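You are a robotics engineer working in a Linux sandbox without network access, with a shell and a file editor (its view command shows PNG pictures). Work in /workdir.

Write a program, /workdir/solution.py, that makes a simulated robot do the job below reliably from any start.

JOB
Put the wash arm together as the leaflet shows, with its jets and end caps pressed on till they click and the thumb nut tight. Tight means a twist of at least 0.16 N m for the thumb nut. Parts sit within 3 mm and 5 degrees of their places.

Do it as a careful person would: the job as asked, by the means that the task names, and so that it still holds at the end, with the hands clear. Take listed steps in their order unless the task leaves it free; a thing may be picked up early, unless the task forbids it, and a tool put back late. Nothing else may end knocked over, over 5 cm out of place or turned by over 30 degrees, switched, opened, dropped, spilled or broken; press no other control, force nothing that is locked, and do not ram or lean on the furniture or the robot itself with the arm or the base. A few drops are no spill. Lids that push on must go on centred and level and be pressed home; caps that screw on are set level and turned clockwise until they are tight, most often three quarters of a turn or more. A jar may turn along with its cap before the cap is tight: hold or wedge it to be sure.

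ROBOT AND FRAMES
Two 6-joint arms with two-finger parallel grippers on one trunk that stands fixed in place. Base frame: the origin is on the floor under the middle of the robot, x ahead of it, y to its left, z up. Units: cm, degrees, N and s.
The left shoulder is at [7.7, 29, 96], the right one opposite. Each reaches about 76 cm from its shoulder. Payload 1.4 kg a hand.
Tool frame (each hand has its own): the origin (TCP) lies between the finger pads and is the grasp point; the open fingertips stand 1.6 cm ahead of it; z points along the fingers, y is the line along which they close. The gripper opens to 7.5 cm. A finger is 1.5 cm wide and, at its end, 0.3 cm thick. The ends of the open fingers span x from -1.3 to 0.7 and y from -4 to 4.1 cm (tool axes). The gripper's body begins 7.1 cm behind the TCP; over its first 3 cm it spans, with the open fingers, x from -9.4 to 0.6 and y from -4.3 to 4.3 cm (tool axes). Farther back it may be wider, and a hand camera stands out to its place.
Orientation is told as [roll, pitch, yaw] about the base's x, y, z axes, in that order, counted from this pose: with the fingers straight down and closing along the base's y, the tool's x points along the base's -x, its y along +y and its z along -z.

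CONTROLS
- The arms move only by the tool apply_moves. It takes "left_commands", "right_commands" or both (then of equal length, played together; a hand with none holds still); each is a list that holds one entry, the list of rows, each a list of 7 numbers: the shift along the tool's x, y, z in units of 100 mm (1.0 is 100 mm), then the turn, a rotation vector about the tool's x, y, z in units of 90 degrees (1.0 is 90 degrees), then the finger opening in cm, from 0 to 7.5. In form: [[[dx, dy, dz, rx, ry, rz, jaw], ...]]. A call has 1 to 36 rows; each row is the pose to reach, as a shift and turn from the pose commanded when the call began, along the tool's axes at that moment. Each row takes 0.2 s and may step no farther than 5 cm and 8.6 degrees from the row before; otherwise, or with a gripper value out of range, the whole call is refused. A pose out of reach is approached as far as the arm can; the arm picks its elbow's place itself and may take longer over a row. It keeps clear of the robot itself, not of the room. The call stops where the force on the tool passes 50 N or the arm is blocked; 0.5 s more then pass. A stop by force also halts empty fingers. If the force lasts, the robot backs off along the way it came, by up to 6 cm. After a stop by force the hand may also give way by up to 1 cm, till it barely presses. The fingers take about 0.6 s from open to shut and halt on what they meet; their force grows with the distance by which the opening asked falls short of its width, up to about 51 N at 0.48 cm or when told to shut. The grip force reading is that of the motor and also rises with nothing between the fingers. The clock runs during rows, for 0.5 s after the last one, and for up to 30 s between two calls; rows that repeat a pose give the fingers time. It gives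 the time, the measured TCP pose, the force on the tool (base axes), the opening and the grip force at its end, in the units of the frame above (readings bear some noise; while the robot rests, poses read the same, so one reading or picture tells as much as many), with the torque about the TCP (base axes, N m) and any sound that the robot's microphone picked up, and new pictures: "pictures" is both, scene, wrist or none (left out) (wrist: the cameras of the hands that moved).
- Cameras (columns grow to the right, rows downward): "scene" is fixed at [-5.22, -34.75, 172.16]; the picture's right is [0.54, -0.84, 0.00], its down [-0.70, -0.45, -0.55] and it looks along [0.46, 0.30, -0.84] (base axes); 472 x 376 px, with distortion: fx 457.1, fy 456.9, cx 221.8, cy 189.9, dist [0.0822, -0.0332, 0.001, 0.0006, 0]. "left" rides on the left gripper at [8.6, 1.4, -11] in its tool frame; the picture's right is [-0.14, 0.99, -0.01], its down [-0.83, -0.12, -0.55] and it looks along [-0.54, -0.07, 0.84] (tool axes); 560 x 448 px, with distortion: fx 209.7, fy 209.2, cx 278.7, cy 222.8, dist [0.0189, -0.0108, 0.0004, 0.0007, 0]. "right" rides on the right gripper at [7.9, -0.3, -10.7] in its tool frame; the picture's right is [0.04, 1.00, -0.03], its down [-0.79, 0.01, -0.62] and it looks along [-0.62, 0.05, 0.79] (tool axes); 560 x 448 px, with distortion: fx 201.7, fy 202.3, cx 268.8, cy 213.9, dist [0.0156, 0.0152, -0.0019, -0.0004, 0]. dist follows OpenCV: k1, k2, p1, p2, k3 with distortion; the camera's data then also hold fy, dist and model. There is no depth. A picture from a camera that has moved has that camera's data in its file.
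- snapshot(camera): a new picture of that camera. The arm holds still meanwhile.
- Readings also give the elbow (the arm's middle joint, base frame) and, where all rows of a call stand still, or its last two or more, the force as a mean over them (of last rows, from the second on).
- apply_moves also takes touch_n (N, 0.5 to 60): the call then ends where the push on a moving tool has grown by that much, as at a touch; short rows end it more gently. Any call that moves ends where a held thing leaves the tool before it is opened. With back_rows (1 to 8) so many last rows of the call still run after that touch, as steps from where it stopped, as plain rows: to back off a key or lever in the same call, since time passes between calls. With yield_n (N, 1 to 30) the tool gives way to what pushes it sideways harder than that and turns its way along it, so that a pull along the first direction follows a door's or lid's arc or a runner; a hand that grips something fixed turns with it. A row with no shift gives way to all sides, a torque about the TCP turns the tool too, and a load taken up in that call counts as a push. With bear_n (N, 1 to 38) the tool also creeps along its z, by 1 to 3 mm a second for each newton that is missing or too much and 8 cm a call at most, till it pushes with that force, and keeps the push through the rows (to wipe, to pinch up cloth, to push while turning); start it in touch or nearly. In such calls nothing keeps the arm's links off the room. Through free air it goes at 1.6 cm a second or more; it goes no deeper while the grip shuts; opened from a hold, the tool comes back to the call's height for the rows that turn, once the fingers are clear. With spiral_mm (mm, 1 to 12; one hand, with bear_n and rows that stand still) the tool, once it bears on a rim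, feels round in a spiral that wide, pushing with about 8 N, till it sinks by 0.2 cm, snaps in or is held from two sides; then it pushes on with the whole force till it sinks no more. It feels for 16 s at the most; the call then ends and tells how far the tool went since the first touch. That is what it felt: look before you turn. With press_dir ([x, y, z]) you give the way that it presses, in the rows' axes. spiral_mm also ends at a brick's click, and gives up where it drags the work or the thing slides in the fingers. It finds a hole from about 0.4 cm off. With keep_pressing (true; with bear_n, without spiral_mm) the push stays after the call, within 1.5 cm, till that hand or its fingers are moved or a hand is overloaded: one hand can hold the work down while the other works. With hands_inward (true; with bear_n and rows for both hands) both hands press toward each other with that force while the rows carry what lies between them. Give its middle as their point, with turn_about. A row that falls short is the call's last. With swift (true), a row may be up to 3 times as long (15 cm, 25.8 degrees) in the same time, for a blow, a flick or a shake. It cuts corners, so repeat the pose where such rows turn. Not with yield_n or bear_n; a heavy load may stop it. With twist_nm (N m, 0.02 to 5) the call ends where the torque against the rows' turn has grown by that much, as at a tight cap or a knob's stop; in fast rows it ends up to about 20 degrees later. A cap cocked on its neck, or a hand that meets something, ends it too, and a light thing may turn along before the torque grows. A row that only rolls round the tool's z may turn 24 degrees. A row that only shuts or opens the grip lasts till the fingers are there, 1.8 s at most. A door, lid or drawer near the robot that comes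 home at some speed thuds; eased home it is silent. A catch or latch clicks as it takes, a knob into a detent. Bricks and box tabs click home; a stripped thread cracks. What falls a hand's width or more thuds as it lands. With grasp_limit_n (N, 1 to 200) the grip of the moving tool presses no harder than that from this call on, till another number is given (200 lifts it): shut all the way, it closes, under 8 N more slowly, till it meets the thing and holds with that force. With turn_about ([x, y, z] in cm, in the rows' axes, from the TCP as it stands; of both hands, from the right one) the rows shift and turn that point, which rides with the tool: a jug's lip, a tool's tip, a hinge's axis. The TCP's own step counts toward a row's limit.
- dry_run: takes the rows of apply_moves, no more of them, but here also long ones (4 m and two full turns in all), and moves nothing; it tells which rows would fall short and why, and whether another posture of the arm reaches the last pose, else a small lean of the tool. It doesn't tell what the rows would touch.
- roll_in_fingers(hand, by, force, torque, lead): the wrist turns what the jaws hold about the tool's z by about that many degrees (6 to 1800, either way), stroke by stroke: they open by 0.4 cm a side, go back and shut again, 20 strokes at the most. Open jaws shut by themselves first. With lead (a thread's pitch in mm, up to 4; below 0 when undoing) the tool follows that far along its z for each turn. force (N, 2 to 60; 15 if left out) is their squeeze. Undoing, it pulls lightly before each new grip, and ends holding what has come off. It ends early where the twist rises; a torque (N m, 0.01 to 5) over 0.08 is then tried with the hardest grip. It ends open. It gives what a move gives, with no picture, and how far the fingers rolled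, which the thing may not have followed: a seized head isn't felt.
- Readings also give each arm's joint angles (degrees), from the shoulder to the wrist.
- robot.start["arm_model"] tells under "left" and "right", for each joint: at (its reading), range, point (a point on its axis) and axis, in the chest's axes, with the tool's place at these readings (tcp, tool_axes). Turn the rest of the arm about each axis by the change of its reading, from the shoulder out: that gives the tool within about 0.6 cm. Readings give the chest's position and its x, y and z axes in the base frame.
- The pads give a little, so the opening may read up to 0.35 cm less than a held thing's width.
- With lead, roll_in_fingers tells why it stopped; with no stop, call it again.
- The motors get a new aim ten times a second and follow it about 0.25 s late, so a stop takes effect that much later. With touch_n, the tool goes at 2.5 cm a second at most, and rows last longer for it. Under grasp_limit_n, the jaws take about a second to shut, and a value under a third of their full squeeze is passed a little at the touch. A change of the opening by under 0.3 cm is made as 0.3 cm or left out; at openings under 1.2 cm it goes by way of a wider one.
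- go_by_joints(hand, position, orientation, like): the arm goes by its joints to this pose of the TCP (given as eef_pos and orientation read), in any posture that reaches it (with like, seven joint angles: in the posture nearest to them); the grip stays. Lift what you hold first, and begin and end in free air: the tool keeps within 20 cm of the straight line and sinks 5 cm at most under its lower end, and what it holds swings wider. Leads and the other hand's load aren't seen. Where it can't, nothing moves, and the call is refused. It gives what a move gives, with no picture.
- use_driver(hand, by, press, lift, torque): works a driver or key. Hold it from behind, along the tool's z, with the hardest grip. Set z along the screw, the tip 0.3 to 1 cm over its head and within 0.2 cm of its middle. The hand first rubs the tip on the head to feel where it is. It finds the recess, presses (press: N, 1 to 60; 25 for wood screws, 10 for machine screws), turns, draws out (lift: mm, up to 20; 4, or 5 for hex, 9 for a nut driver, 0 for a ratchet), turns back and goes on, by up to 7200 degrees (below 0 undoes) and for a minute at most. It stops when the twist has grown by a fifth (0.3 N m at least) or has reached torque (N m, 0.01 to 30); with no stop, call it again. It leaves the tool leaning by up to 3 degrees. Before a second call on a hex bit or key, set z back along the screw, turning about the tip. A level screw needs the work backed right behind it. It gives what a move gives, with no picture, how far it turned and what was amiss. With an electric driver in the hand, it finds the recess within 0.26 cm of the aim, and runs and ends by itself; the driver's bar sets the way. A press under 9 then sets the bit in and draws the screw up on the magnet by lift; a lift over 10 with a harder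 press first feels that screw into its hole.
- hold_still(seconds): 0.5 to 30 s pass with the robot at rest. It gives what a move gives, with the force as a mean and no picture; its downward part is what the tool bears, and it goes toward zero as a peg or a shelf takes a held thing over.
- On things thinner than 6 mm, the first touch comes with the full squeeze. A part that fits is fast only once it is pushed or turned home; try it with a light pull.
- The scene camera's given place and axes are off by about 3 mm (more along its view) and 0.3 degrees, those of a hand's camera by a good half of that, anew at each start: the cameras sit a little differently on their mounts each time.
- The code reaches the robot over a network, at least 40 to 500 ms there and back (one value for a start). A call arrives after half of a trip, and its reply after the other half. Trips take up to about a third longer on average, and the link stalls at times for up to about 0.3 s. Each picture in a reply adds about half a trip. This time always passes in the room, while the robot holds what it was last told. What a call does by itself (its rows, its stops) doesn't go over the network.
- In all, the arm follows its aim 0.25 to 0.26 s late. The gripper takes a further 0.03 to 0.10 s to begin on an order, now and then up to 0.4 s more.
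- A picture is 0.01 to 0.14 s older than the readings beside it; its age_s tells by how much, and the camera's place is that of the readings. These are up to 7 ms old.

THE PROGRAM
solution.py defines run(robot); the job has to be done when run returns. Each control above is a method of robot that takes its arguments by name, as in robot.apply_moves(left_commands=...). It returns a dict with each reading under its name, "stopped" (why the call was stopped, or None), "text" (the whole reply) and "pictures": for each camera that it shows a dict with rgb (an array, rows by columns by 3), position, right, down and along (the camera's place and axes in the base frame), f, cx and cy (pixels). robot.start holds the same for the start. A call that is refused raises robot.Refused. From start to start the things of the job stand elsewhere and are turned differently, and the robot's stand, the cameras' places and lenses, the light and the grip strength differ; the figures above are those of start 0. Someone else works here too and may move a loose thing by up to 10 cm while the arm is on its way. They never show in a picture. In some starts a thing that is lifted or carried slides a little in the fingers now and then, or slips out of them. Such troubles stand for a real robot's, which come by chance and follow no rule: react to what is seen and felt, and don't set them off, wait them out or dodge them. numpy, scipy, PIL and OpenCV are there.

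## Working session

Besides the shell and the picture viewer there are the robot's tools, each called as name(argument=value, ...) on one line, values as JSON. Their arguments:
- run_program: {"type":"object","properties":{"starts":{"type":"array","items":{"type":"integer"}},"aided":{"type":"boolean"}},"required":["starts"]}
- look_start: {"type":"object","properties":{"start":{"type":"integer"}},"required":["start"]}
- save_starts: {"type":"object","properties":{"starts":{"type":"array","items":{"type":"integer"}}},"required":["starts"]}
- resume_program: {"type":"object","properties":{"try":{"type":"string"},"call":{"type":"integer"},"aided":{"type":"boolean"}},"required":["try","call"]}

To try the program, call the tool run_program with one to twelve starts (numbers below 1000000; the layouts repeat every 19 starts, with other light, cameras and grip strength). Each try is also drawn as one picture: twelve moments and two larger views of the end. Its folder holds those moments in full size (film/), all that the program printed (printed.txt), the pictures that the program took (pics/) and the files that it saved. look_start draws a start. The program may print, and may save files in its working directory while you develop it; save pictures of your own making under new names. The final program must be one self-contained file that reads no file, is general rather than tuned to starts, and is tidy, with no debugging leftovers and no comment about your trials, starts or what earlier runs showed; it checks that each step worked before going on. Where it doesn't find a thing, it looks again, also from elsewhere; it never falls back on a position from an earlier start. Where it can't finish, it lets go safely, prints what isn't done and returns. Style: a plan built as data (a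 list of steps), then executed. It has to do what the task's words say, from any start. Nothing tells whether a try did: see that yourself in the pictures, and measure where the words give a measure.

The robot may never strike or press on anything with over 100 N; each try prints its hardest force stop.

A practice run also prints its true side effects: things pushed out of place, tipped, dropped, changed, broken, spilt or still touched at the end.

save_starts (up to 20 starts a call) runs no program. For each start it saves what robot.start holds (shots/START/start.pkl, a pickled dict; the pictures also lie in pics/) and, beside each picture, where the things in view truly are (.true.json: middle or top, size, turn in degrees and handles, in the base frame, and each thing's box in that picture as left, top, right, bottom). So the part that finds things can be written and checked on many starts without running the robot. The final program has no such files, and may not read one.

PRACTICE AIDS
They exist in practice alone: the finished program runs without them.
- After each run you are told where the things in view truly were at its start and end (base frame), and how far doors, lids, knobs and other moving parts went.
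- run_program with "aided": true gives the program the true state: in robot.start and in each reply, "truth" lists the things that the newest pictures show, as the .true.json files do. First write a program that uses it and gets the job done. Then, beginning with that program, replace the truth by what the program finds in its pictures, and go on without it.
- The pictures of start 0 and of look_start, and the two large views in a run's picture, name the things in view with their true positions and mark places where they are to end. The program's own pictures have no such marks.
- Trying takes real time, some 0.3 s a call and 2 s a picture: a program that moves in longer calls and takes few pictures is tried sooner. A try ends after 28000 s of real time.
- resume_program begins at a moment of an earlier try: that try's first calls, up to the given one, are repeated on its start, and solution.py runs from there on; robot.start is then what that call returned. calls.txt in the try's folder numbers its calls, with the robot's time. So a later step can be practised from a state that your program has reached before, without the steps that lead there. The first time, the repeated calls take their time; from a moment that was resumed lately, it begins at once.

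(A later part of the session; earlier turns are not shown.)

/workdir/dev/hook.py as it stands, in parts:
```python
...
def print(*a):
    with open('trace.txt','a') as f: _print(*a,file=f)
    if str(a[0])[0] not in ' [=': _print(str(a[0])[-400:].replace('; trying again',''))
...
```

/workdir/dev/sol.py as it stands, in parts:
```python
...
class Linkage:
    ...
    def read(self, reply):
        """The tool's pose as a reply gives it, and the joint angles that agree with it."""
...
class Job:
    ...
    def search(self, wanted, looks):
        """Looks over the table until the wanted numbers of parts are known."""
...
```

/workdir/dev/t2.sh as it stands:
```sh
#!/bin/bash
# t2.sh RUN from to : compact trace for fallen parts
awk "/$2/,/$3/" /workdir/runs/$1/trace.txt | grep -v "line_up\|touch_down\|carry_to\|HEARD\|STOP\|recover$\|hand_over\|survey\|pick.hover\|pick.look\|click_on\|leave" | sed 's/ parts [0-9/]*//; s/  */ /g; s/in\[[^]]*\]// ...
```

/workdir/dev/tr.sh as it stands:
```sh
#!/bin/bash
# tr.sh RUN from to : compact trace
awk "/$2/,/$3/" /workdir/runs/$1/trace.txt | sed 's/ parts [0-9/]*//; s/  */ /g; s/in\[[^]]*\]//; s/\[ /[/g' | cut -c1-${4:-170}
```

```bash
cd /workdir; cat dev/hook.py; cat dev/g.py
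```

```text
# ======== dev hook
import sys as _sys, os as _os, pickle as _pk, time as _time, traceback as _tb
_sys.path.insert(0,'/workdir/dev')
np.set_printoptions(suppress=True,linewidth=200,precision=2)
_LOG=[];_G=dict(n=0,truth=[],job=None,t=0,calls=0)
_print=print
def print(*a):
    with open('trace.txt','a') as f: _print(*a,file=f)
    if str(a[0])[0] not in ' [=': _print(str(a[0])[-400:].replace('; trying again',''))
def _pack(r):
    r=dict(r);r['pictures']={k:{**p,'rgb':cv2.imencode('.png',p['rgb'])[1]} for k,p in (r.get('pictures') or {}).items()};return r
class _Rob:
    def __init__(s,r): s.r=r;s.start=r.start;s.Refused=r.Refused
    def __getattr__(s,n):
        def f(**k):
            r=getattr(s.r,n)(**k);_LOG.append((n,k,_pack(r)));_G['t']=r.get('t',_G['t']);_G['calls']+=1
            if r.get('pictures') and 'truth' in r: _G['truth']=r['truth']
            if r.get('heard'): print('   HEARD',r['heard'],'call',_G['calls'])
            if r.get('stopped') or 'out of reach' in r['text']: print('   STOP',r.get('stopped'),'call',_G['calls'])
            return r
        return f
def _short(a):
    if isinstance(a,Arm): return a.side[0].upper()
    if isinstance(a,Thing): return a.name+(str(_G['job'].world.point(a).round(1)) if a in _G['job'].world.things else '')
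    if isinstance(a,Step): return f'{a.part}@{a.along}'
    if isinstance(a,float): return '%.0f'%(a/DEG)
    return '' if callable(a) or isinstance(a,list) else str(a)
def _trace(cls,n):
    f=getattr(cls,n)
    def g(s,*a,**k):
        print(f"[{_G['calls']} {_G['t']:.0f}s]",n,*map(_short,a));return f(s,*a,**k)
    setattr(cls,n,g)
for _n in 'pick hand_over click_on slide_on start_on hold_down press_home leave recover stand_up straighten survey forget gauge tighten'.split():
    if hasattr(Job,_n): _trace(Job,_n)
_tw=Arm.wind;_G['tw']=[]
def _tw2(s,*a): _tw(s,*a);_G['tw'].append(s.twist())
Arm.wind=_tw2
_st=Job.stroke
def _st2(s,arm,*a):
    _G['tw']=[]
    try: return _st(s,arm,*a)
    finally: print('   twist',*_G['tw'],'w',arm.width,'off',arm.pad()-s.world.point(a[0],0,1.2))
Job.stroke=_st2
_sk=Job.skew
def _sk2(s,*a):
    r=_sk(s,*a);print('   skew %.1f'%(r/DEG));return r
Job.skew=_sk2
_look=World.look
def _rel(p,c,a): d=np.array(p)-c;u=direction(a%np.pi);return np.array([d@u,d@np.cross(UP,u),d[2]])
def _look2(W,arm,pic):
    v=_look(W,arm,pic);_G['n']+=1;im=pic['rgb'][...,::-1].copy()
    for t in W.things:
        for m in t.marks:
            if t.holder not in(None,arm): continue
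            p=v.project(W.centre(t,m));c=(0,255,0) if m in t.seen else (0,0,255) if m in t.missed else (0,255,255)
            cv2.circle(im,tuple(np.int32(np.clip(p,-99,999)*8)),10,c,-1,cv2.LINE_AA,3)
    fr=[f.name for f in _tb.extract_stack() if hasattr(Job,f.name) or hasattr(Arm,f.name)];fr=[f for f in fr if f not in('play','do','fetch','settle')][-2:]
    cv2.putText(im,f"{_G['n']} {'.'.join(fr)}",(4,16),0,.5,(255,0,255));cv2.imwrite(f"dbg/{_G['n']:03d}.jpg",im,[1,92])
    w=W.wash_arm;s=f"  #{_G['n']} c{_G['calls']} {arm.side[0]} {'.'.join(fr)} pad{arm.pad()} w{arm.width:.2f}"
    if w: s+=f" wash {len(w.seen)}/{len(w.missed)}"
    o=[t for t in W.things if t is not w];s+=f" parts {sum(len(t.seen) for t in o)}/{sum(len(t.missed) for t in o)}"
    if arm.load and w:
        L=arm.load;e=_rel(W.point(L),W.point(w),W.angle(w));s+=f" load {len(L.seen)}/{len(L.missed)} in{apply(L.grip,W.state[L][:3])} rel{e}"
        T=_G['truth'];tw=[t for t in T if t['name']=='wash arm'];tl=[t for t in T if t['name']==L.name]
        if tw and tl:
            tw=tw[0];tl=min(tl,key=lambda t:length(np.array(t['centre'][:2])-W.point(L)[:2]))
            s+=f" TRUE{_rel(np.r_[tl['centre'][:2],tl['centre'][2]-tl['size'][2]/2],np.r_[tw['centre'][:2],tw['foot_top_z'][0]],tw['yaw']*DEG)} tilt {tl['tilt']}"
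    elif {'pick','look_closely','put_down'}&set(fr) and o:
        t=min(o,key=lambda t:length(W.point(t)-arm.pad()));s+=f" off{arm.pad()-W.point(t,0,GRASP_HEIGHTS.get(t.name,0))} {len(t.seen)}/{len(t.missed)} v{t.votes[0]:.0f},{t.votes[1]:.0f},{t.votes[2:].max():.0f}@{7.5*t.votes[2:].argmax():.0f}"
    for t in W.things:
        if t.holder is w and w: s+=f" {t.name[:5]} {len(t.seen)}/{len(t.missed)} z{W.state[t][2]/W.scale:.2f}"+(f" a{W.state[t][3]/DEG%180:.1f}" if t.name in ROWS else f" off{arm.pad()-W.point(t,0,1.2)}")
    for t in _G['truth']:
        if t['name'] in SHAPES and t['tilt']>5: s+=f" TILT {t['name']} {t['centre']} {t['tilt']}"
    print(s);return v
World.look=_look2
class _P(_pk.Pickler):
    def persistent_id(s,o):
        if isinstance(o,_Rob): return 'robot'
        if isinstance(o,type) and globals().get(o.__name__) is o and o.__module__==Job.__module__: return o.__name__
class _U(_pk.Unpickler):
    def persistent_load(s,k): return _G['robot'] if k=='robot' else globals()[k]
_do=Job.do
def _do2(s,step):
    k=[i for i,p in enumerate(PLAN) if p is step][0];print(f"=== STEP {k} {_short(step)} call {_G['calls']} t {_G['t']:.0f} scale {s.world.scale:.3f}")
    with open(f'dbg/step{k}.pkl','wb') as f: _P(f).dump((s,_G['calls'],_G['n']))
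    return _do(s,step)
Job.do=_do2
_init=Job.__init__
def _init2(s,robot):
    _G['job']=s
    if RESUME:
        j,_G['calls'],_G['n']=_U(open(f'/workdir/runs/{RESUME[0]}/dbg/step{RESUME[1]}.pkl','rb')).load();s.__dict__.update(dict(placed=False,doubts=[],choice=(),failures=Counter(),turned=0.0),**j.__dict__);s.steps=PLAN[RESUME[-1]:];s.left.other,s.right.other=s.right,s.left;[setattr(t,'marks',[]) for t in s.world.things if t.name=='rinse arm' and t.holder]
    else: _init(s,robot)
Job.__init__=_init2
_run=run;RESUME=None
def run(robot):
    _os.makedirs('dbg',exist_ok=True);open('trace.txt','w');_G['robot']=r=_Rob(robot);_G['truth']=robot.start.get('truth',[]);t0=_time.time()
    try: _run(r)
    except Exception: print(_tb.format_exc())
    finally:
        _pk.dump((_pack(robot.start),_LOG),open('log.pkl','wb'));print(f"END calls {_G['calls']} pics {_G['n']} t {_G['t']:.0f} real {_time.time()-t0:.0f} cpu {_time.process_time():.0f}")
import sys,cv2,glob;sys.path.insert(0,'/workdir/dev')
from plot import grid
# g.py cols zoom run:n,n,n run:n ...   zoom>1 crops round the fingertips
ims=[];z=float(sys.argv[2])
for a in sys.argv[3:]:
    r,ns=a.split(':');d=glob.glob(f'/workdir/runs/*{r}')
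    for n in ns.split(','):
        im=cv2.imread(f'{sorted(d)[-1]}/dbg/{int(n):03d}.jpg')
        if z>1: im=cv2.resize(cv2.getRectSubPix(im,(int(420/z),int(330/z)),(276,200)),(420,330),interpolation=cv2.INTER_CUBIC);cv2.putText(im,r+':'+n,(4,16),0,.5,(255,0,255))
        elif z<1: im=cv2.resize(im,None,fx=z,fy=z,interpolation=cv2.INTER_AREA)
        ims.append(im)
grid(ims,int(sys.argv[1]))
```

```bash
cd /workdir; dev/tr.sh 026_start41 "STEP 8" "STEP 9" 150 | head -76
```

```text
=== STEP 8 end cap@15.6 call 405 t 1059 scale 0.929
[405 1059s] click_on end cap@15.6
[405 1059s] pick L 14 end cap[42.1 50.1 0.4]
 #207 c406 l pick.travel pad[42.13 49.93 6.05] w3.58 wash 3/0 off[0.08 -0.13 4.77] 1/0 v18,3,6@210
 #208 c407 l pick.hover pad[42.01 50.08 3.22] w3.58 wash 2/0 off[-0.05 0.03 1.94] 1/0 v26,10,12@202
 #209 c408 l pick.hover pad[42.03 50.18 1.4 ] w3.58 wash 2/0 off[-0.02 0.14 0.12] 1/0 v26,10,12@202
 #210 c410 l pick.look pad[42.01 50.2 1.42] w2.04 wash 2/0 off[0.03 0.01 0.14] 1/0 v26,10,12@202
 DROP at [45.79 41.1 7.47]
end cap: the end cap slipped out of the fingers
[414 1083s] recover end cap@15.6
 #211 c418 l recover.rise pad[45.44 41.02 10.63] w1.00 wash 5/0 TILT end cap [45.2, 43.4, 74.3] 180
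[418 1090s] click_on end cap@15.6
 #212 c419 l look_at.travel pad[42.63 40.27 16.17] w0.00 wash 8/0 TILT end cap [45.2, 43.4, 74.3] 180
[419 1094s] stand_up end cap[45.1 43.5 0.3]
 #213 c420 l look_closely.travel pad[45.06 42.87 6.29] w5.94 wash 5/0 off[-0.05 -0.63 5.14] 1/0 v21,28,6@195 TILT end cap [45.2, 43.4, 74.3] 180
 #214 c421 l look_closely.travel pad[45.14 43.33 6.07] w5.94 wash 7/0 off[-0.06 -0.22 5.08] 1/0 v32,42,7@180 TILT end cap [45.2, 43.4, 74.3] 180
 #215 c422 l look_closely.travel pad[45.09 43.25 6.07] w5.94 wash 4/0 off[-0.16 -0.31 5.19] 1/0 v36,51,3@180 TILT end cap [45.2, 43.4, 74.3] 180
[422 1103s] pick L 41 end cap[45.2 43.6 0. ]
 #216 c423 l pick.travel pad[45.38 43.53 5.4 ] w3.54 wash 5/0 off[0.12 -0.03 4.5 ] 1/0 v43,62,3@195 TILT end cap [45.2, 43.4, 74.3] 180
 #217 c424 l pick.hover pad[45.27 43.58 2.95] w3.54 wash 2/0 off[0.02 0.02 2.06] 1/0 v47,72,2@195 TILT end cap [45.2, 43.4, 74.3] 180
 #218 c425 l pick.hover pad[45.39 43.8 1.24] w3.54 wash 0/0 off[0.14 0.23 0.36] 1/0 v47,72,2@195 TILT end cap [45.2, 43.4, 74.3] 180
 #219 c426 l pick.hover pad[45.51 43.86 1.24] w3.54 wash 0/0 off[0.26 0.3 0.35] 1/0 v47,72,2@195 TILT end cap [45.2, 43.4, 74.3] 180
 #220 c427 l pick.hover pad[45.61 43.92 1.24] w3.54 wash 0/0 off[0.36 0.36 0.35] 1/0 v47,72,2@195 TILT end cap [45.2, 43.4, 74.3] 180
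 #221 c429 l pick.look pad[45.59 43.98 1.25] w2.46 wash 0/0 off[0.43 0.19 0.37] 0/1 v47,72,2@195 TILT end cap [45.3, 43.5, 74.3] 179
 #222 c431 l lay_down.travel pad[36.86 18.11 8.49] w2.35 wash 0/6 load 0/0  rel[-5.71 10.73 7.62] TRUE[11.53 8.13 7.4 ] tilt 151 TILT bearing sleeve [
 #223 c433 l put_down.hover pad[36.04 11.7 2.86] w2.34 wash 0/5 load 0/0  rel[-11.14 10.6 3. ] TRUE[17.51 0.04 2. ] tilt 104 TILT bearing sleeve [47.4
 #224 c438 l put_down.rise pad[35.71 11.96 6.69] w4.93 wash 0/6 off[-0.29 0.25 5.8 ] 0/1 v-3,-14,-1@262 TILT end cap [34.9, 14.7, 74.3] 180
 #225 c439 l look_closely.travel pad[35.93 11.7 5.33] w6.03 wash 9/0 off[-0.05 -0.01 4.45] 0/1 v-7,-15,-7@98 TILT end cap [34.9, 14.7, 74.3] 180
 #226 c440 l look_closely.travel pad[36.23 11.42 6.26] w6.03 wash 2/0 off[0.23 -0.3 5.38] 0/1 v-9,-12,-8@90 TILT end cap [34.9, 14.7, 74.3] 180
 #227 c441 l look_closely.travel pad[36.22 11.34 6.23] w6.03 wash 5/0 off[0.29 1.5 5.32] 1/0 v-4,-22,-4@172 TILT end cap [34.9, 14.7, 74.3] 180
[441 1169s] pick R 14 end cap[35.9 9.8 0. ]
 #228 c443 r pick.travel pad[36.28 9.73 6.02] w3.58 wash 3/0 off[0.45 -0.06 5.12] 0/1 v-7,-33,-5@172 TILT end cap [34.9, 14.7, 74.3] 180
end cap: the end cap isn't where it was
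[443 1182s] recover end cap@15.6
 #229 c447 r recover.rise pad[36.19 9.76 9.07] w4.58 wash 3/0 TILT end cap [34.9, 14.7, 74.3] 180
[447 1191s] click_on end cap@15.6
 #230 c449 l look_at.travel pad[32.97 11.88 16.91] w0.00 wash 10/0 TILT end cap [34.9, 14.7, 74.3] 180
[449 1199s] pick L 18 end cap[34.8 14.8 0. ]
 #231 c450 l pick.travel pad[34.91 14.32 5.99] w3.50 wash 9/0 off[0.13 -0.59 5.1 ] 1/0 v14,16,3@142 TILT end cap [34.9, 14.7, 74.3] 180
end cap: the end cap lies another way than it seemed to
[450 1202s] recover end cap@15.6
 #232 c454 l recover.rise pad[34.43 14.51 9.39] w4.50 wash 9/0 TILT end cap [34.9, 14.7, 74.3] 180
[454 1210s] forget
[454 1210s] survey
 #233 c455 l look_at.travel pad[35.68 17.89 17.37] w0.00 wash 8/1 TILT end cap [34.9, 14.7, 74.3] 180
 #234 c456 l look_at.travel pad[33.67 -6.26 16.76] w0.00 wash 7/0 TILT end cap [34.9, 14.7, 74.3] 180
 #235 c457 l look_at.travel pad[28.71 13.52 17.01] w0.00 wash 10/0 TILT end cap [34.9, 14.7, 74.3] 180
 #236 c458 l look_at.travel pad[33.09 24.09 16.97] w0.00 wash 7/0 TILT end cap [34.9, 14.7, 74.3] 180
 #237 c459 l look_at.travel pad[23.39 8.62 16.92] w0.00 wash 10/0 TILT end cap [34.9, 14.7, 74.3] 180
 #238 c461 r look_at.travel pad[27.08 -10.01 17.11] w0.00 wash 9/1 TILT end cap [34.9, 14.7, 74.3] 180
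 #239 c462 r look_at.travel pad[29.46 -14.3 16.79] w0.00 wash 9/1 TILT end cap [34.9, 14.7, 74.3] 180
 #240 c463 r look_at.travel pad[33.16 -35.55 16.72] w0.00 wash 1/0 TILT end cap [34.9, 14.7, 74.3] 180
 #241 c464 r look_at.travel pad[33.65 -32.27 16.73] w0.00 wash 4/0 TILT end cap [34.9, 14.7, 74.3] 180
 STOP stopped in row 8 (right hand): the arm was blocked (forearm on something outside); the commanded pose is now the measured one call 465
end cap: stopped in row 8 (right hand): the arm was blocked (forearm on something outside); the commanded pose is now the measured one
[465 1244s] recover end cap@15.6
 #242 c470 r recover.rise pad[33.02 -34.31 20.11] w1.00 wash 2/0 TILT end cap [34.9, 14.7, 74.3] 180
[470 1254s] click_on end cap@15.6
 #243 c473 r look_at.travel pad[34.07 -32.49 17.42] w0.00 wash 3/0 TILT end cap [34.9, 14.7, 74.3] 180
 #244 c474 r look_at.travel pad[33.54 -35.53 17.22] w0.00 wash 0/0 TILT end cap [34.9, 14.7, 74.3] 180
 #245 c475 r look_at.travel pad[29.21 -15.12 16.86] w0.00 wash 9/1 TILT end cap [34.9, 14.7, 74.3] 180
 STOP stopped in row 11 (right hand): the arm was blocked; the commanded pose is now the measured one call 476
end cap: stopped in row 11 (right hand): the arm was blocked; the commanded pose is now the measured one
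[476 1269s] recover end cap@15.6
 #246 c481 r recover.rise pad[28.9 -29.93 20.7 ] w1.00 wash 6/0 TILT end cap [34.9, 14.7, 74.3] 180
[481 1278s] click_on end cap@15.6
 #247 c484 r look_at.travel pad[33.39 -32.11 16.86] w0.00 wash 4/0 TILT end cap [34.9, 14.7, 74.3] 180
 #248 c485 r look_at.travel pad[32.96 -35.55 16.86] w0.00 wash 1/0 TILT end cap [34.9, 14.7, 74.3] 180
 #249 c486 r look_at.travel pad[29.14 -15.16 16.89] w0.00 wash 9/1 TILT end cap [34.9, 14.7, 74.3] 180
 STOP stopped in row 13 (right hand): the arm was blocked (forearm on something outside); the commanded pose is now the measured one call 487
end cap: stopped in row 13 (right hand): the arm was blocked (forearm on something outside); the commanded pose is now the measured one
[487 1294s] recover end cap@15.6
 #250 c492 r recover.rise pad[29.96 -31.21 20.45] w1.00 wash 5/0 TILT end cap [34.9, 14.7, 74.3] 180
GAVE UP gave up on the end cap
=== STEP 9 end cap@-15.6 call 492 t 1304 scale 0.935
```

View /workdir/runs/026_start41/film.png

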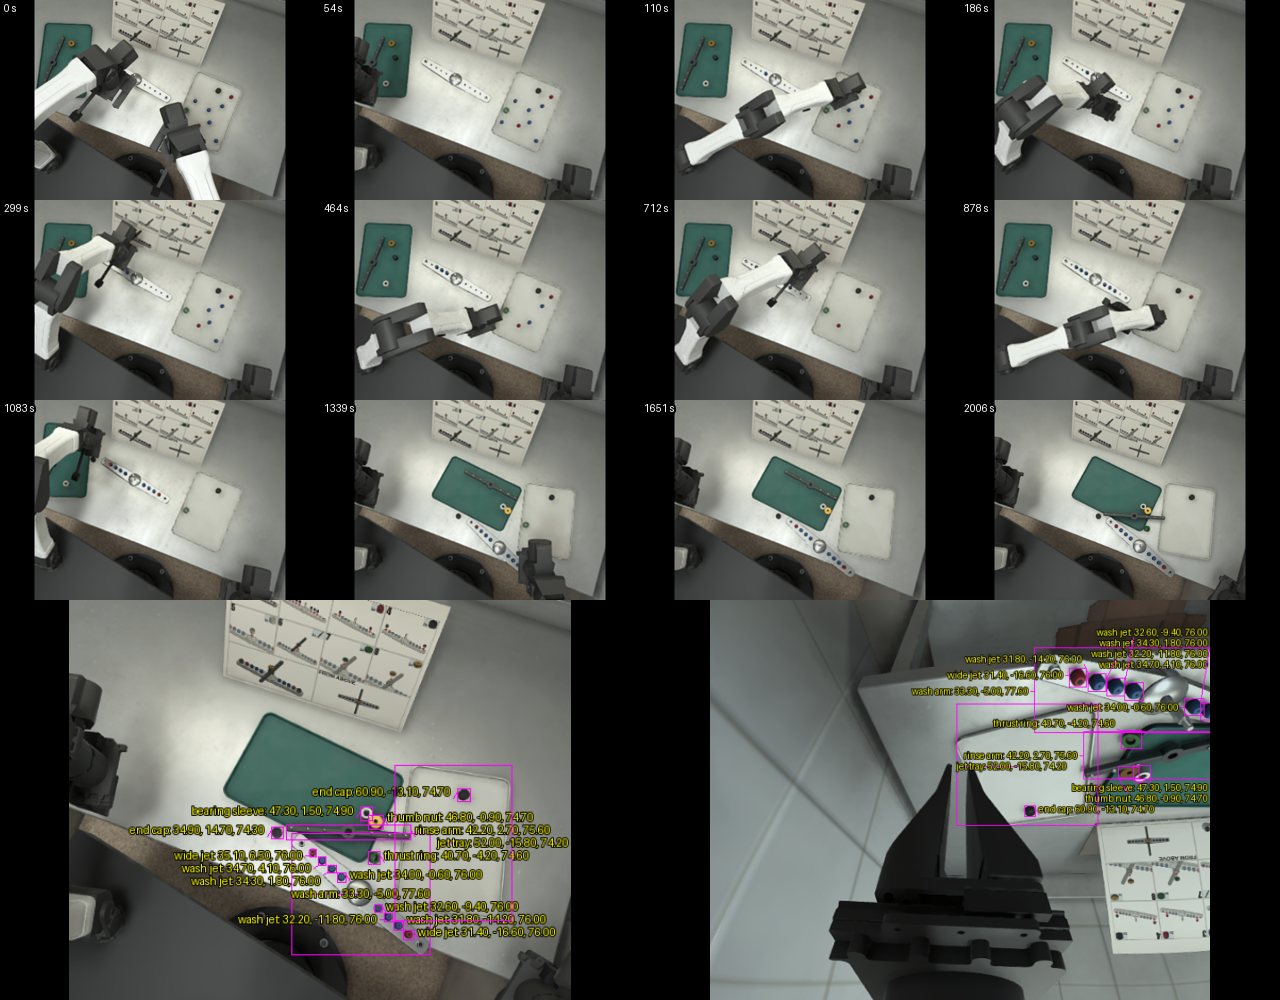

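```bash
cd /workdir; python3 dev/g.py 3 0.7 026_start41:212,216,218,220,221,222
```

```text
(no output)
```

View /workdir/v/a.png

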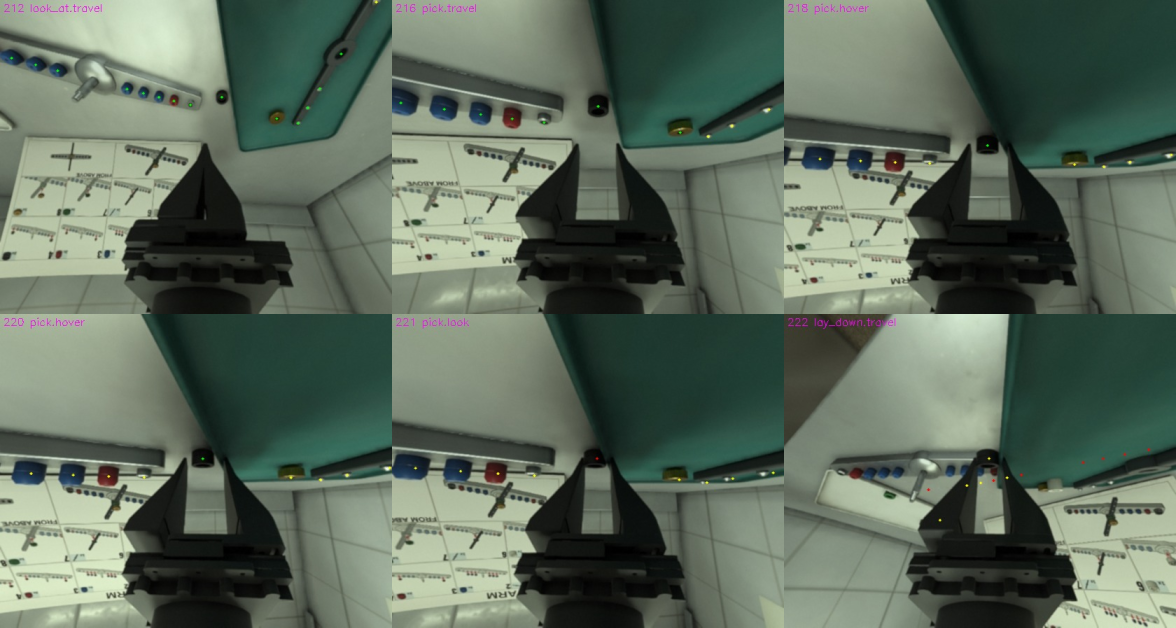

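```bash
cd /workdir; cat > dev/w1.py <<'E'
import re,glob,collections,numpy as np
R=dict(zip(["wash jet","wide jet","end cap","bearing sleeve","rinse arm","thrust ring","thumb nut"],[.8,.8,1.15,1.2,1.6,1.25,1.5]))
D=collections.defaultdict(list)
for f in sorted(glob.glob('runs/02[1-6]*/trace.txt')):
    L=open(f).read().split('\n');sc=np.median([float(l.split()[-1]) for l in L if l.startswith('=== STEP')][1:] or [1]);su=False
    for l in L:
        if 'stand_up' in l: su=True
        if 'STEP' in l: su=False
        m=re.search(r'\] pick (\w) (-?\d+) ([a-z ]+)',l)
        if m: name=m.group(3);lean=int(m.group(2))
        m=re.search(r'pick.look .* w([\d.]+) .* v(-?\d+),(-?\d+),(-?\d+)',l) or re.search(r'pick.look .* w([\d.]+) ',l)
        if m:
            att=np.argmax([int(x) for x in m.groups()[1:]]) if len(m.groups())>1 else 0
            D[name,att].append(float(m.group(1))+.11-2*R[name]*sc)
for k,v in sorted(D.items()):
    v=np.sort(v).round(2);print(k,len(v),v if len(v)<25 else (v[:4],np.median(v),v[-4:]))
E
python3 dev/w1.py; dev/t2.sh 026_start22 "STEP 6" "STEP 7" 130
```

```text
('bearing sleeve', 0) 22 [-2.12 -0.06 -0.06 -0.05 -0.05 -0.03 -0.03 -0.03 -0.03 -0.02 -0.02 -0.02
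 -0.02 -0.01 -0.01 -0.01 -0.01 -0.    0.    0.    0.01  0.02]
('end cap', 0) 61 (array([-2.32, -0.04, -0.04, -0.03]), np.float64(-0.01), array([0.02, 0.02, 0.02, 0.07]))
('end cap', np.int64(1)) 3 [-0.03 -0.01  0.43]
('end cap', np.int64(2)) 2 [-0.01 -0.  ]
('rinse arm', 0) 19 [-0.11 -0.09 -0.09 -0.08 -0.08 -0.08 -0.07 -0.07 -0.07 -0.07 -0.07 -0.07
 -0.07 -0.07 -0.07 -0.07 -0.06  0.01  0.01]
('thrust ring', 0) 26 (array([-0.08, -0.07, -0.07, -0.06]), np.float64(-0.035), array([0.01, 0.01, 0.01, 0.01]))
('thumb nut', 0) 16 [-0.06 -0.05 -0.05 -0.04 -0.04 -0.03 -0.02 -0.02 -0.02 -0.02 -0.01 -0.01
 -0.   -0.    0.01  0.01]
('wash jet', 0) 256 (array([-0.07, -0.03, -0.02, -0.02]), np.float64(0.0), array([0.02, 0.02, 0.02, 0.02]))
('wash jet', np.int64(1)) 4 [-0.02 -0.02 -0.02 -0.02]
('wash jet', np.int64(2)) 15 [-0.04 -0.02 -0.02 -0.01 -0.01 -0.01  0.01  0.01  0.01  0.03  0.13  0.13
  0.13  0.15  0.18]
('wide jet', 0) 77 (array([-1.38, -0.03, -0.02, -0.02]), np.float64(0.0), array([0.02, 0.02, 0.02, 0.02]))
('wide jet', np.int64(1)) 2 [-0.01  0.01]
('wide jet', np.int64(2)) 14 [-0.02 -0.02 -0.02 -0.01 -0.01 -0.01 -0.    0.    0.01  0.01  0.02  0.02
  0.13  0.15]
=== STEP 6 wide jet@12.6 call 332 t 882 scale 0.90
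[332 882s] pick L 18 wide jet[43.8 -7.3 0.4]
 #174 l pick [44.1 -7.1 6.5 ]  0/0 off[0.3 0.1 5.2] 1/0 v19,-5,8@135
 DROP at [46.3 23.7 8.4]
[362 944s] gauge L 
 #187 l gauge.look [46.3 36.0 2.6]  6/0 load 1/0    tilt 32 T[46.6,35.9,77.0] 32
[368 952s] gauge L 
 #190 l gauge.look [46.1 35.8 2.6]  6/0 load 0/0    tilt 31 T[46.5,35.6,77.0] 31
[376 962s] gauge L 
 #193 l gauge.look [45.9 35.8 2.6]  7/0 load 0/0    tilt 30 T[46.2,35.6,77.0] 30
[385 975s] gauge L 
 #197 l gauge.look [45.7 36.3 2.7]  6/0 load 1/0    tilt 17 T[45.8,36.1,77.5] 17
[403 1004s] press_home wide jet@12.6 L 36
 #203 l set_finger_on.hover [46.9 35.7 5.5]  7/1
 #204 l set_finger_on.hover [46.7 35.6 4.3]  7/0
 #205 l press_home.rise [45.1 35.5 3.8]  7/0 T[43.3,35.7,74.4] 122
[417 1032s] press_home wide jet@12.6 L 46
 #206 l set_finger_on.hover [46.9 35.8 5.4]  7/1 T[43.3,35.7,74.4] 122
 #207 l set_finger_on.hover [46.7 35.7 4.5]  7/1 T[43.3,35.7,74.4] 122
 #208 l press_home.rise [45.4 35.5 3.7]  7/0 T[43.3,35.7,74.4] 122
[431 1061s] press_home wide jet@12.6 L 46
 #209 l set_finger_on.hover [46.9 35.7 5.4]  7/1 T[43.3,35.7,74.4] 122
 #210 l set_finger_on.hover [46.9 35.7 4.5]  7/1 T[43.3,35.7,74.4] 122
 #211 l press_home.rise [46.1 35.7 4.0]  7/0 T[43.3,35.7,74.4] 122
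 #212 l look_at [46.5 35.6 16.2]  9/1 T[43.3,35.7,74.4] 122
wide jet: the wide jet didn't stay on
[447 1092s] recover wide jet@12.6
 #213 l recover.rise [46.5 35.5 19.6]  10/0 T[43.3,35.7,74.4] 122
[451 1100s] stand_up wide jet[43.4 35.9 -0.1]
 #214 l close [43.7 35.5 6.0]  8/0 off[0.3 -0.3 5.2] 1/0 v6,-18,8@180 T[43.3,35.7,74.4] 122
 #215 l close [43.6 35.7 5.9]  8/0 off[0.2 -0.0 5.1] 1/0 v6,-26,6@172 T[43.3,35.7,74.4] 122
 #216 l close [43.6 35.6 6.1]  6/0 off[0.2 -0.2 5.3] 0/1 v1,-38,5@180 T[43.3,35.7,74.4] 122
wide jet: the wide jet isn't where it was
[454 1110s] recover wide jet@12.6
 #217 l recover.rise [43.3 35.6 9.4]  7/0 T[43.3,35.7,74.4] 122
 #218 l look_at [40.4 35.4 16.3]  9/0 T[43.3,35.7,74.4] 122
[459 1121s] stand_up wide jet[43.3 35.9 0.2]
 #219 l close [43.5 35.8 6.5 ]  8/0 off[0.3 -0.0 5.5] 1/0 v5,-20,7@180 T[43.3,35.7,74.4] 122
 #220 l close [43.3 35.8 6.1]  8/0 off[0.0 -0.1 5.2] 1/0 v6,-28,8@172 T[43.3,35.7,74.4] 122
 #221 l close [43.6 35.7 6.3]  6/0 off[0.3 -0.1 5.3] 1/0 v2,-40,7@188 T[43.3,35.7,74.4] 122
[462 1130s] pick L 41 wide jet[43.3 35.9 0.1]
 #222 l pick [43.9 35.9 6.0]  8/0 off[0.6 0.0 5.0] 0/1 v3,-37,5@180 T[43.3,35.7,74.4] 122
wide jet: the wide jet isn't where it was
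[463 1136s] recover wide jet@12.6
 #223 l recover.rise [43.7 35.8 9.4]  8/0 T[43.3,35.7,74.4] 122
[467 1144s] forget
 #224 l look_at [36.0 18.5 18.4]  10/0 T[43.3,35.7,74.4] 122
 #225 l look_at [46.7 24. 16.1]  10/0 T[43.3,35.7,74.4] 122
 #226 l look_at [32.7 49.6 16.7 ]  5/0 T[43.3,35.7,74.4] 122
 #227 l look_at [43.3 54.2 17.1]  3/0
 #228 l look_at [36.7 37.9 16.7]  9/0 T[43.3,35.7,74.4] 122
 #229 r look_at [33.9 9.2 17.1]  5/0 T[43.3,35.7,74.4] 122
 #230 r look_at [34.6 8.3 17.2]  5/0 T[43.3,35.7,74.4] 122
 #231 r look_at [43.2 -5.8 17.3]  7/0 T[43.3,35.7,74.4] 122
 #232 r look_at [32.7 -2.2 16.5]  1/0 T[43.3,35.7,74.4] 122
 #233 l look_at [39.7 35.5 17.0]  9/0 T[43.3,35.7,74.4] 122
 #234 r close [60.2 -12.6 6.4]  0/0 off[-0.0 0.1 5.2] 1/0 v19,-7,6@202 T[43.3,35.7,74.4] 122
[481 1190s] pick L 14 wide jet[43.4 35.7 0.2]
 #235 l pick [43.2 36.1 5.8 ]  7/0 off[-0.1 0.3 4.7] 1/0 v9,-13,6@172 T[43.3,35.7,74.4] 122
wide jet: the fingers didn't close on the wide jet
[489 1217s] recover wide jet@12.6
 #241 l recover.rise [43.6 35.7 5.3]  9/0 T[44.0,35.7,74.3] 90
[493 1225s] stand_up wide jet[43.8 35.8 0.2]
 #242 l close [44.2 35.7 6.5]  8/0 off[0.4 -0.0 5.5] 1/0 v12,-34,22@172 T[44.0,35.7,74.3] 90
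 #243 l close [43.9 35.7 6.1]  8/0 off[0.1 0.0 5.2] 1/0 v10,-31,23@172 T[44.0,35.7,74.3] 90
 #244 l close [44.1 35.5 6.2]  6/0 off[0.2 -0.1 5.4] 1/0 v4,-37,28@172 T[44.0,35.7,74.3] 90
[496 1234s] pick L 41 wide jet[43.9 35.8 0. ]
 #245 l pick [44.3 35.8 6.1]  7/0 off[0.4 0.0 5.2] 0/1 v6,-45,23@172 T[44.0,35.7,74.3] 90
wide jet: the wide jet isn't where it was
[497 1240s] recover wide jet@12.6
 #246 l recover.rise [43.8 35.8 9.1]  8/0 T[44.0,35.7,74.3] 90
 #247 l look_at [40.8 35.5 16.9]  9/0 T[44.0,35.7,74.3] 90
 #248 l close [43.8 36.0 6.9]  8/0 off[-0.0 0.2 6.0] 1/0 v4,-17,6@172 T[44.0,35.7,74.3] 90
[503 1254s] stand_up wide jet[43.9 35.8 0.1]
 #249 l close [43.9 35.9 6.1 ]  8/0 off[-0.0 0.1 5.3] 1/0 v5,-24,15@172 T[44.0,35.7,74.3] 90
 #250 l close [43.9 36.0 5.9]  8/0 off[0.0 0.2 5.1] 1/0 v4,-23,18@172 T[44.0,35.7,74.3] 90
 #251 l close [44.2 35.9 6.1]  6/0 off[0.3 0.1 5.3] 1/0 v1,-32,24@172 T[44.0,35.7,74.3] 90
[506 1262s] pick L 37 wide jet[43.9 35.8 -0. ]
 #252 l pick [44.3 35.6 5.7]  8/0 off[0.4 -0.1 4.9] 0/1 v3,-39,19@172 T[44.0,35.7,74.3] 90
wide jet: the wide jet isn't where it was
[507 1268s] recover wide jet@12.6
 #253 l recover.rise [43.9 35.5 9.0]  9/0 T[44.0,35.7,74.3] 90
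GAVE UP gave up on the wide jet
=== STEP 7 wide jet@-12.6 call 511 t 1276 scale 0.92
```

```bash
cd /workdir; python3 dev/g.py 3 2 026_start22:242,244,245,222,252,235; cat src/3_view.py
```

```text
# ---------------------------------------------------------------- pictures

def sample(image, pixels):
    pixels = np.asarray(pixels, np.float32)
    values = cv2.remap(image, pixels.reshape(len(pixels), -1, 2), None, cv2.INTER_LINEAR,
                       borderMode=cv2.BORDER_REPLICATE)
    return values.reshape(pixels.shape[:-1] + image.shape[2:])


def blur(image, sigma):
    return cv2.GaussianBlur(image, (0, 0), sigma)


def hull(pixels):
    return cv2.convexHull(np.float32(pixels))[:, 0]


def contour(pixels, count):
    """Evenly spaced points round some pixels, and their outward normals."""
    ring = hull(pixels).astype(float)
    ring = np.vstack([ring, ring[:1]])
    run = np.r_[0, np.cumsum(length(np.diff(ring, axis=0)))]
    stops = np.linspace(0, run[-1], count, endpoint=False)
    points = np.c_[np.interp(stops, run, ring[:, 0]), np.interp(stops, run, ring[:, 1])]
    along = np.roll(points, -1, 0) - np.roll(points, 1, 0)
    return points, along[:, ::-1] * [1, -1] / (length(along)[:, None] + 1e-9)


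def finger_corners(side, opening, sections):
    return np.array([(x, side * (opening / 2 + 0.065 + y), z) for z, back, front, thickness in sections
                     for x in (back, front) for y in (0, thickness)])


class View:
    """One picture of a hand camera; pose is the camera's place in the table frame."""
    CELL = 0.2
    RANGE = 52.0

    def __init__(self, picture, mount, opening):
        self.focal = np.array([picture["f"], picture.get("fy", picture["f"])])
        self.middle = np.array([picture["cx"], picture["cy"]])
        self.distortion = np.array(picture.get("dist", np.zeros(5)), float)
        rgb = np.float32(picture["rgb"])
        self.size = np.array(rgb.shape[1::-1])
        self.pose = mount
        self.free = self.beside_gripper(opening)
        some = rgb[::4, ::4].reshape(-1, 3)
        some = some[some.max(1) <= max(250, np.percentile(some.max(1), 50))]
        white = np.median(some[some.min(1) >= np.percentile(some.min(1), 75)], axis=0)
        self.colour = rgb / np.maximum(white, 1)
        self.shade = np.log(self.colour.mean(2) + 0.1)

    def beside_gripper(self, opening):
        """A mask that is 1 where the gripper leaves the view free."""
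        mask = np.ones(self.size[::-1], np.uint8)
        solids = [list(itertools.product((-9.4, 0.7), (-4.5, 4.5), (-6.4, -10.5)))]
        for side, k in itertools.product((-1, 1), range(len(FINGER) - 1)):
            solids.append(finger_corners(side, opening, FINGER[k:k + 2]))
        for corners in solids:
            cv2.fillConvexPoly(mask, np.int32(hull(self.project(corners)).round()), 0)
        return np.float32(cv2.erode(mask, np.ones((5, 5)), borderValue=0))

    def project(self, points):
        local = (np.asarray(points, float) - self.pose[:3, 3]) @ self.pose[:3, :3]
        depth = np.maximum(local[..., 2], 0.5)
        x, y = local[..., 0] / depth, local[..., 1] / depth
        k1, k2, p1, p2, k3 = self.distortion
        r = np.minimum(x * x + y * y, 3.5)
        stretch = 1 + r * (k1 + r * (k2 + r * k3)) + np.clip(2 * (p1 * y + p2 * x), -0.1, 0.1)
        return np.stack([x * stretch + p2 * r, y * stretch + p1 * r], -1) * self.focal + self.middle

    def ground(self, pixels, height):
        """Where the rays through some pixels meet a level."""
        plain = (np.reshape(pixels, (-1, 1, 2)) - self.middle) / self.focal
        if not len(plain):
            return np.zeros((0, 3))
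        plain = cv2.undistortPointsIter(plain, np.eye(3), self.distortion, None, None, (3, 30, 1e-8))
        rays = np.c_[plain[:, 0], np.ones(len(plain))] @ self.pose[:3, :3].T
        return self.pose[:3, 3] + rays * (height - self.pose[2, 3]) / np.minimum(rays[:, 2:], -0.02)

    def distance(self, points):
        return length(points - self.pose[:3, 3])

    def steepness(self, points):
        return (self.pose[2, 3] - points[..., 2]) / self.distance(points)

    def sharpness(self, points):
        """Pixels to the cm at some points."""
        return self.focal[0] / self.distance(points)

    def plainness(self, kind, foot):
        """The size in pixels of the least detail that a shape is told by."""
        shape = SHAPES[kind]
        return ((shape.bore or 0.2) if shape.steel else shape.radius) * self.sharpness(foot) * self.steepness(foot)

    def shows(self, points):
        near = (self.distance(points) < self.RANGE) & (self.steepness(points) > 0.25)
        return near & (sample(self.free, self.project(points)) > 0.5)

    def blobs(self):
        """For each shape, the pixels at which something of its size and colour shows."""
        ahead = direction(bearing(np.cross(UP, self.pose[:3, 0])) + np.pi)
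        depth, width = np.mgrid[-8:54:self.CELL, -48:48:self.CELL]
        plane = (np.r_[self.pose[:2, 3], 1.8] + depth[..., None] * ahead
                 + width[..., None] * np.cross(UP, ahead))
        pixels = self.project(plane)
        valid = self.shows(plane)
        colour = sample(blur(self.colour, 0.7), pixels)
        shade = np.log(colour.mean(2) + 0.1)
        red, green, blue = cv2.split(colour / (colour.max(2, keepdims=True) + 0.1))
        _, saturation, value = cv2.split(cv2.cvtColor(colour + 0.03, cv2.COLOR_RGB2HSV))
        likeness = {
            "wash jet": np.maximum(blue - np.maximum(red, green), 0),
            "wide jet": np.maximum(red - np.maximum(green, blue), 0),
            "thrust ring": np.maximum(green - np.maximum(red, blue), 0),
            "thumb nut": np.maximum(np.minimum(red, green) - blue, 0),
            "end cap": np.clip(1.3 - 3 * saturation, 0, 1) * np.clip(2.6 - 3.5 * value, 0, 1),
            "nozzle": shade,
        }
        found = {}
        for kind, shape in SHAPES.items():
            radius = shape.radius if kind in likeness else shape.bore
            sigma = max(0.8 * radius, 0.28) / self.CELL
            smooth = blur(likeness.get(kind, -shade), sigma)
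            xx, xy, yy = (cv2.Sobel(smooth, -1, 2 - k, k) / 4 for k in range(3))
            peak = -((xx + yy) / 2 + np.hypot((xx - yy) / 2, xy)) * sigma ** 2
            top = (peak == cv2.dilate(peak, np.ones((7, 7)))) & (peak > 0.015) & valid
            found[kind] = pixels[top][np.argsort(-peak[top])[:80 if shape.steel else 14]]
        return found

    def roughness(self, spot):
        """A cost that is near 0 where the table looks bare all round a spot."""
        disc = spot + CIRCLE[:, None] * np.linspace(0, 3, 13)[:, None]
        colour = np.log(sample(blur(self.colour, 1.2), self.project(disc)) + 0.1)
        steps = np.abs(colour[:, 2:] - colour[:, :-2]).max((1, 2))
        return np.percentile(steps, 85) / 0.02 + 10 * (1 - self.shows(disc).mean())

    def tube(self, hub, scale):
        """The angle of the rinse arm's dark tube round the foot of its hub, or None if it doesn't show."""
        half_width, bottom, top = TUBE
        angles = np.arange(0, 180, 0.25) * DEG
        along = np.array([direction(angle) for angle in angles])
        line = hub + scale * np.multiply.outer(np.r_[-12.5:-3:0.5, 3.5:13:0.5], along)
        steps = []
        for across in np.cross(UP, along), np.cross(along, UP):
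            facing = across @ (self.pose[:3, 3] - hub) > half_width
            edge = line + scale * (half_width * across + np.where(facing, bottom, top)[:, None] * UP)
            inner, outer = (sample(self.shade, self.project(edge + aside * across)) for aside in (-0.25, 0.25))
            steps.append(np.clip((outer - inner) / 0.4, 0, 1) * self.shows(edge))
        score = np.convolve(np.tile(np.min(steps, 0).sum(0), 2), np.hanning(15) / 7, "same")
        return angles[score.argmax() % len(angles)] if score.max() > 12 else None

    def fingertip(self, side, opening):
        """The pixel of a finger's foremost inner corner, or None; pose has to be the mount's."""
        corners = finger_corners(side, opening, FINGER[:2])
        points, normals = contour(self.project(corners), 120)
        tip = self.project(corners[2])
        used = length(points - tip) < 14
        move, _, agreement = self.fit_edges(points[used], normals[used], np.ones(used.sum(), bool), 8, 100)
        return tip + move if agreement.mean() > 0.75 else None

    def circles(self, kind, foot, scale, top=UP, profile=None):
        """Pixels round a shape's profile, or another, where it stands or lies with its top pointing some way."""
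        shape = SHAPES[kind]
        middle = foot + scale * UP * (shape.height / 2 if top[2] else shape.radius)
        circle = CIRCLE @ turn(np.cross(top, UP) * np.pi / 2)
        rings = [circle * radius + top * (height - shape.height / 2) for radius, height in profile or shape.profile]
        return self.project(middle + scale * np.vstack(rings))

    def fit(self, kind, foot, scale, seed, top, free, search):
        """Fits a shape's edges near the seed pixel; gives its pixel and how well each point of its edges agrees."""
        shape = SHAPES[kind]
        centre = foot + UP * shape.centre * scale
        facing = top @ (self.pose[:3, 3] - centre) / self.distance(centre)
        hole = (shape.bore, shape.height) if facing > 0 else (shape.socket or shape.bore, 0)
        face = [(shape.radius - 0.03, hole[1])] if shape.flat and top[2] else None
        curves = [contour(self.circles(kind, foot, scale, top, face), 40)]
        if hole[0] and (top[2] or abs(facing) > 0.25):
            curves.append(contour(self.circles(kind, foot, scale, top, [hole]), 24))
        points, normals = (np.vstack(part) for part in zip(*curves))
        points, hollow = points + seed - self.project(centre), np.arange(len(points)) >= 40
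        radius = length(curves[0][0] - curves[0][0].mean(0)).mean()
        if shape.steel and shape.bore:
            points, normals, hollow, search = points[hollow], normals[hollow], hollow[hollow], search + radius
        shown = sample(free, points) > 0.5
        if shown.mean() < (0.8 if shape.steel else 0.35):
            return seed, np.zeros(1)
        move, growth, agreement = self.fit_edges(points[shown], normals[shown], hollow[shown], search + 0.2 * radius)
        return seed + move, agreement * (1 if np.abs(growth).max() < 0.8 + 0.1 * radius else 0.5)

    def measure(self, kind, foot, scale, seed, top=UP, free=None, search=2.0, least=0.63, sure=False):
        """The pixel of a shape near the seed pixel, or None if its edges or its colour aren't there."""
        shape = SHAPES[kind]
        free = self.free if free is None else free
        pixel, agreement = self.fit(kind, foot, scale, seed, top, free, search)
        if agreement.mean() < least:
            return None
        if shape.steel or sure:
            return pixel

        def tint(radius):
            pixels = self.circles(kind, foot, scale, top, [(radius, shape.height * (1 + top[2]) / 2)])
            pixels += pixel - self.project(foot + UP * shape.centre * scale)
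            pixels = pixels[sample(free, pixels) >= sample(free, pixels).max()]
            median = np.median(sample(self.colour, pixels), axis=0) + np.float32(0.03)
            return cv2.cvtColor(median[None, None], cv2.COLOR_RGB2HSV)[0, 0]

        upright = top[2] > 0
        hue, saturation, value = tint((max(shape.bore, 0.5) + shape.profile[-1][0]) / 2 if upright else 0.8 * shape.radius)
        if shape.hue:
            right = abs(wrap(hue - shape.hue[0], 360)) < shape.hue[1] and saturation > 0.2
        else:
            holed = tint(0.2)[2] < 0.75 * value
            right = saturation < 0.3 and shape.grey[0] < value < shape.grey[1] and (holed == (shape.bore > 0) or not upright)
        return pixel if right else None

    def attitudes(self, kind, foot, scale, seed):
        """How well each of the ATTITUDES of a shape explains the picture; upright has the benefit of the doubt."""
        shape = SHAPES[kind]
        fits = [self.fit(kind, foot, scale, seed, top, self.free, 4) for top in ATTITUDES]
        scores = np.array([np.sum(agreement - 0.6) for _, agreement in fits]) + (ATTITUDES[:, 2] > 0)
        if shape.socket:
            shift = fits[1][0] - self.project(foot + UP * shape.centre * scale)
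            wall, rim = (sample(self.shade, self.circles(kind, foot, scale, -UP, [(radius, 0)]) + shift)
                         for radius in (0.8 * shape.socket, (shape.socket + shape.radius) / 2))
            scores[1] += 8 * np.clip((np.median(rim) - np.percentile(wall, 25)) / 0.3 - 1, -1, 1)
        return scores

    def fit_edges(self, points, normals, hollow, search, firmness=3.0):
        """Shifts curves onto the picture's edges; the hollow points have to be darker inside.

        Gives the shift, how much outline and hole had to swell, and how well each point agrees.
        """
        def step(middles, half):
            inner, outer = (sample(self.colour, middles + side * normals) for side in (-half, half))
            darker = np.log((outer.sum(-1) + 0.3) / (inner.sum(-1) + 0.3))
            return np.where(hollow, np.maximum(darker, 0), length(outer - inner) / (0.4 + 0.1 * (outer + inner).sum(-1)))

        ticks = np.linspace(-search, search, 2 * int(np.clip(1.5 * search, 4, 14)) + 1)
        shifts = np.stack(np.meshgrid(ticks, ticks), -1).reshape(-1, 2)
        score = np.sqrt(step(points + shifts[:, None], 1.0)).mean(1)
        fit = np.r_[shifts[np.argmax(score * (1 - 0.1 * (length(shifts) / search) ** 2))], 0, 0]
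        slopes = np.c_[normals, ~hollow, hollow]
        tolerance = 0.5 + 0.01 * np.ptp(points, axis=0).max()
        for reach in (2.5, 1.8, 1.8):
            ticks = np.arange(-reach - 0.5, reach + 0.6, 0.25)[:, None]
            swell = (slopes[:, 2:] @ fit[2:] + ticks)[..., None]
            edges = step(points + fit[:2] + normals * swell, 0.75)
            peak = np.argmax(edges * np.exp(-0.5 * (ticks / reach) ** 2), axis=0)
            contrast = edges[peak, np.arange(len(peak))]
            crest = np.maximum(edges - 0.6 * contrast, 1e-9) * (np.abs(ticks - ticks[peak, 0]) < 1.6)
            offset = (crest * ticks).sum(0) / crest.sum(0)
            weight = np.minimum(contrast / 0.07, 1) / (1 + (offset / tolerance) ** 2)
            stiffness = np.array([0, 0, firmness, firmness])
            fit += np.linalg.solve(slopes.T * weight @ slopes + np.diag(stiffness + 0.1),
                                   slopes.T * weight @ offset - stiffness * fit)
        return fit[:2], fit[2:], weight


def find_rows(points, stations, slack):
    """The likeliest (middle, angle) of a row of marks at the stations, among some points."""
    stations = np.sort(stations)
    first, second = np.triu_indices(len(points), 1)
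    span = length(points[second] - points[first])
    guesses = []
    for a, b in itertools.combinations(stations, 2):
        near = np.abs(span / (b - a) - 1) < slack
        if b - a < 0.3 * np.ptp(stations) or not near.any():
            continue
        start, step = points[first[near]], (points[second] - points[first])[near] / (b - a)
        places = np.r_[stations, (stations[1:] + stations[:-1]) / 2, 0]
        for bend in np.linspace(-1, 1, 5) * slack / 50:
            along = places - a + bend * (places - a) * (places - b)
            spots = start[:, None] + step[:, None] * along[:, None]
            hit = np.exp(-(cKDTree(points).query(spots)[0] / 0.45) ** 2)
            score = hit[:, :len(stations)].sum(1) - hit[:, len(stations):-1].sum(1)
            guesses += [(score[k], spots[k, -1], bearing(step[k])) for k in np.argsort(-score)[:3]]
    rows = []
    for score, middle, angle in sorted(guesses, key=lambda guess: -guess[0]):
        if score > 0.62 * len(stations) and all(length(middle - other) > 1.5 for other, _ in rows):
            rows.append((middle, angle))
    return rows[:3]
```

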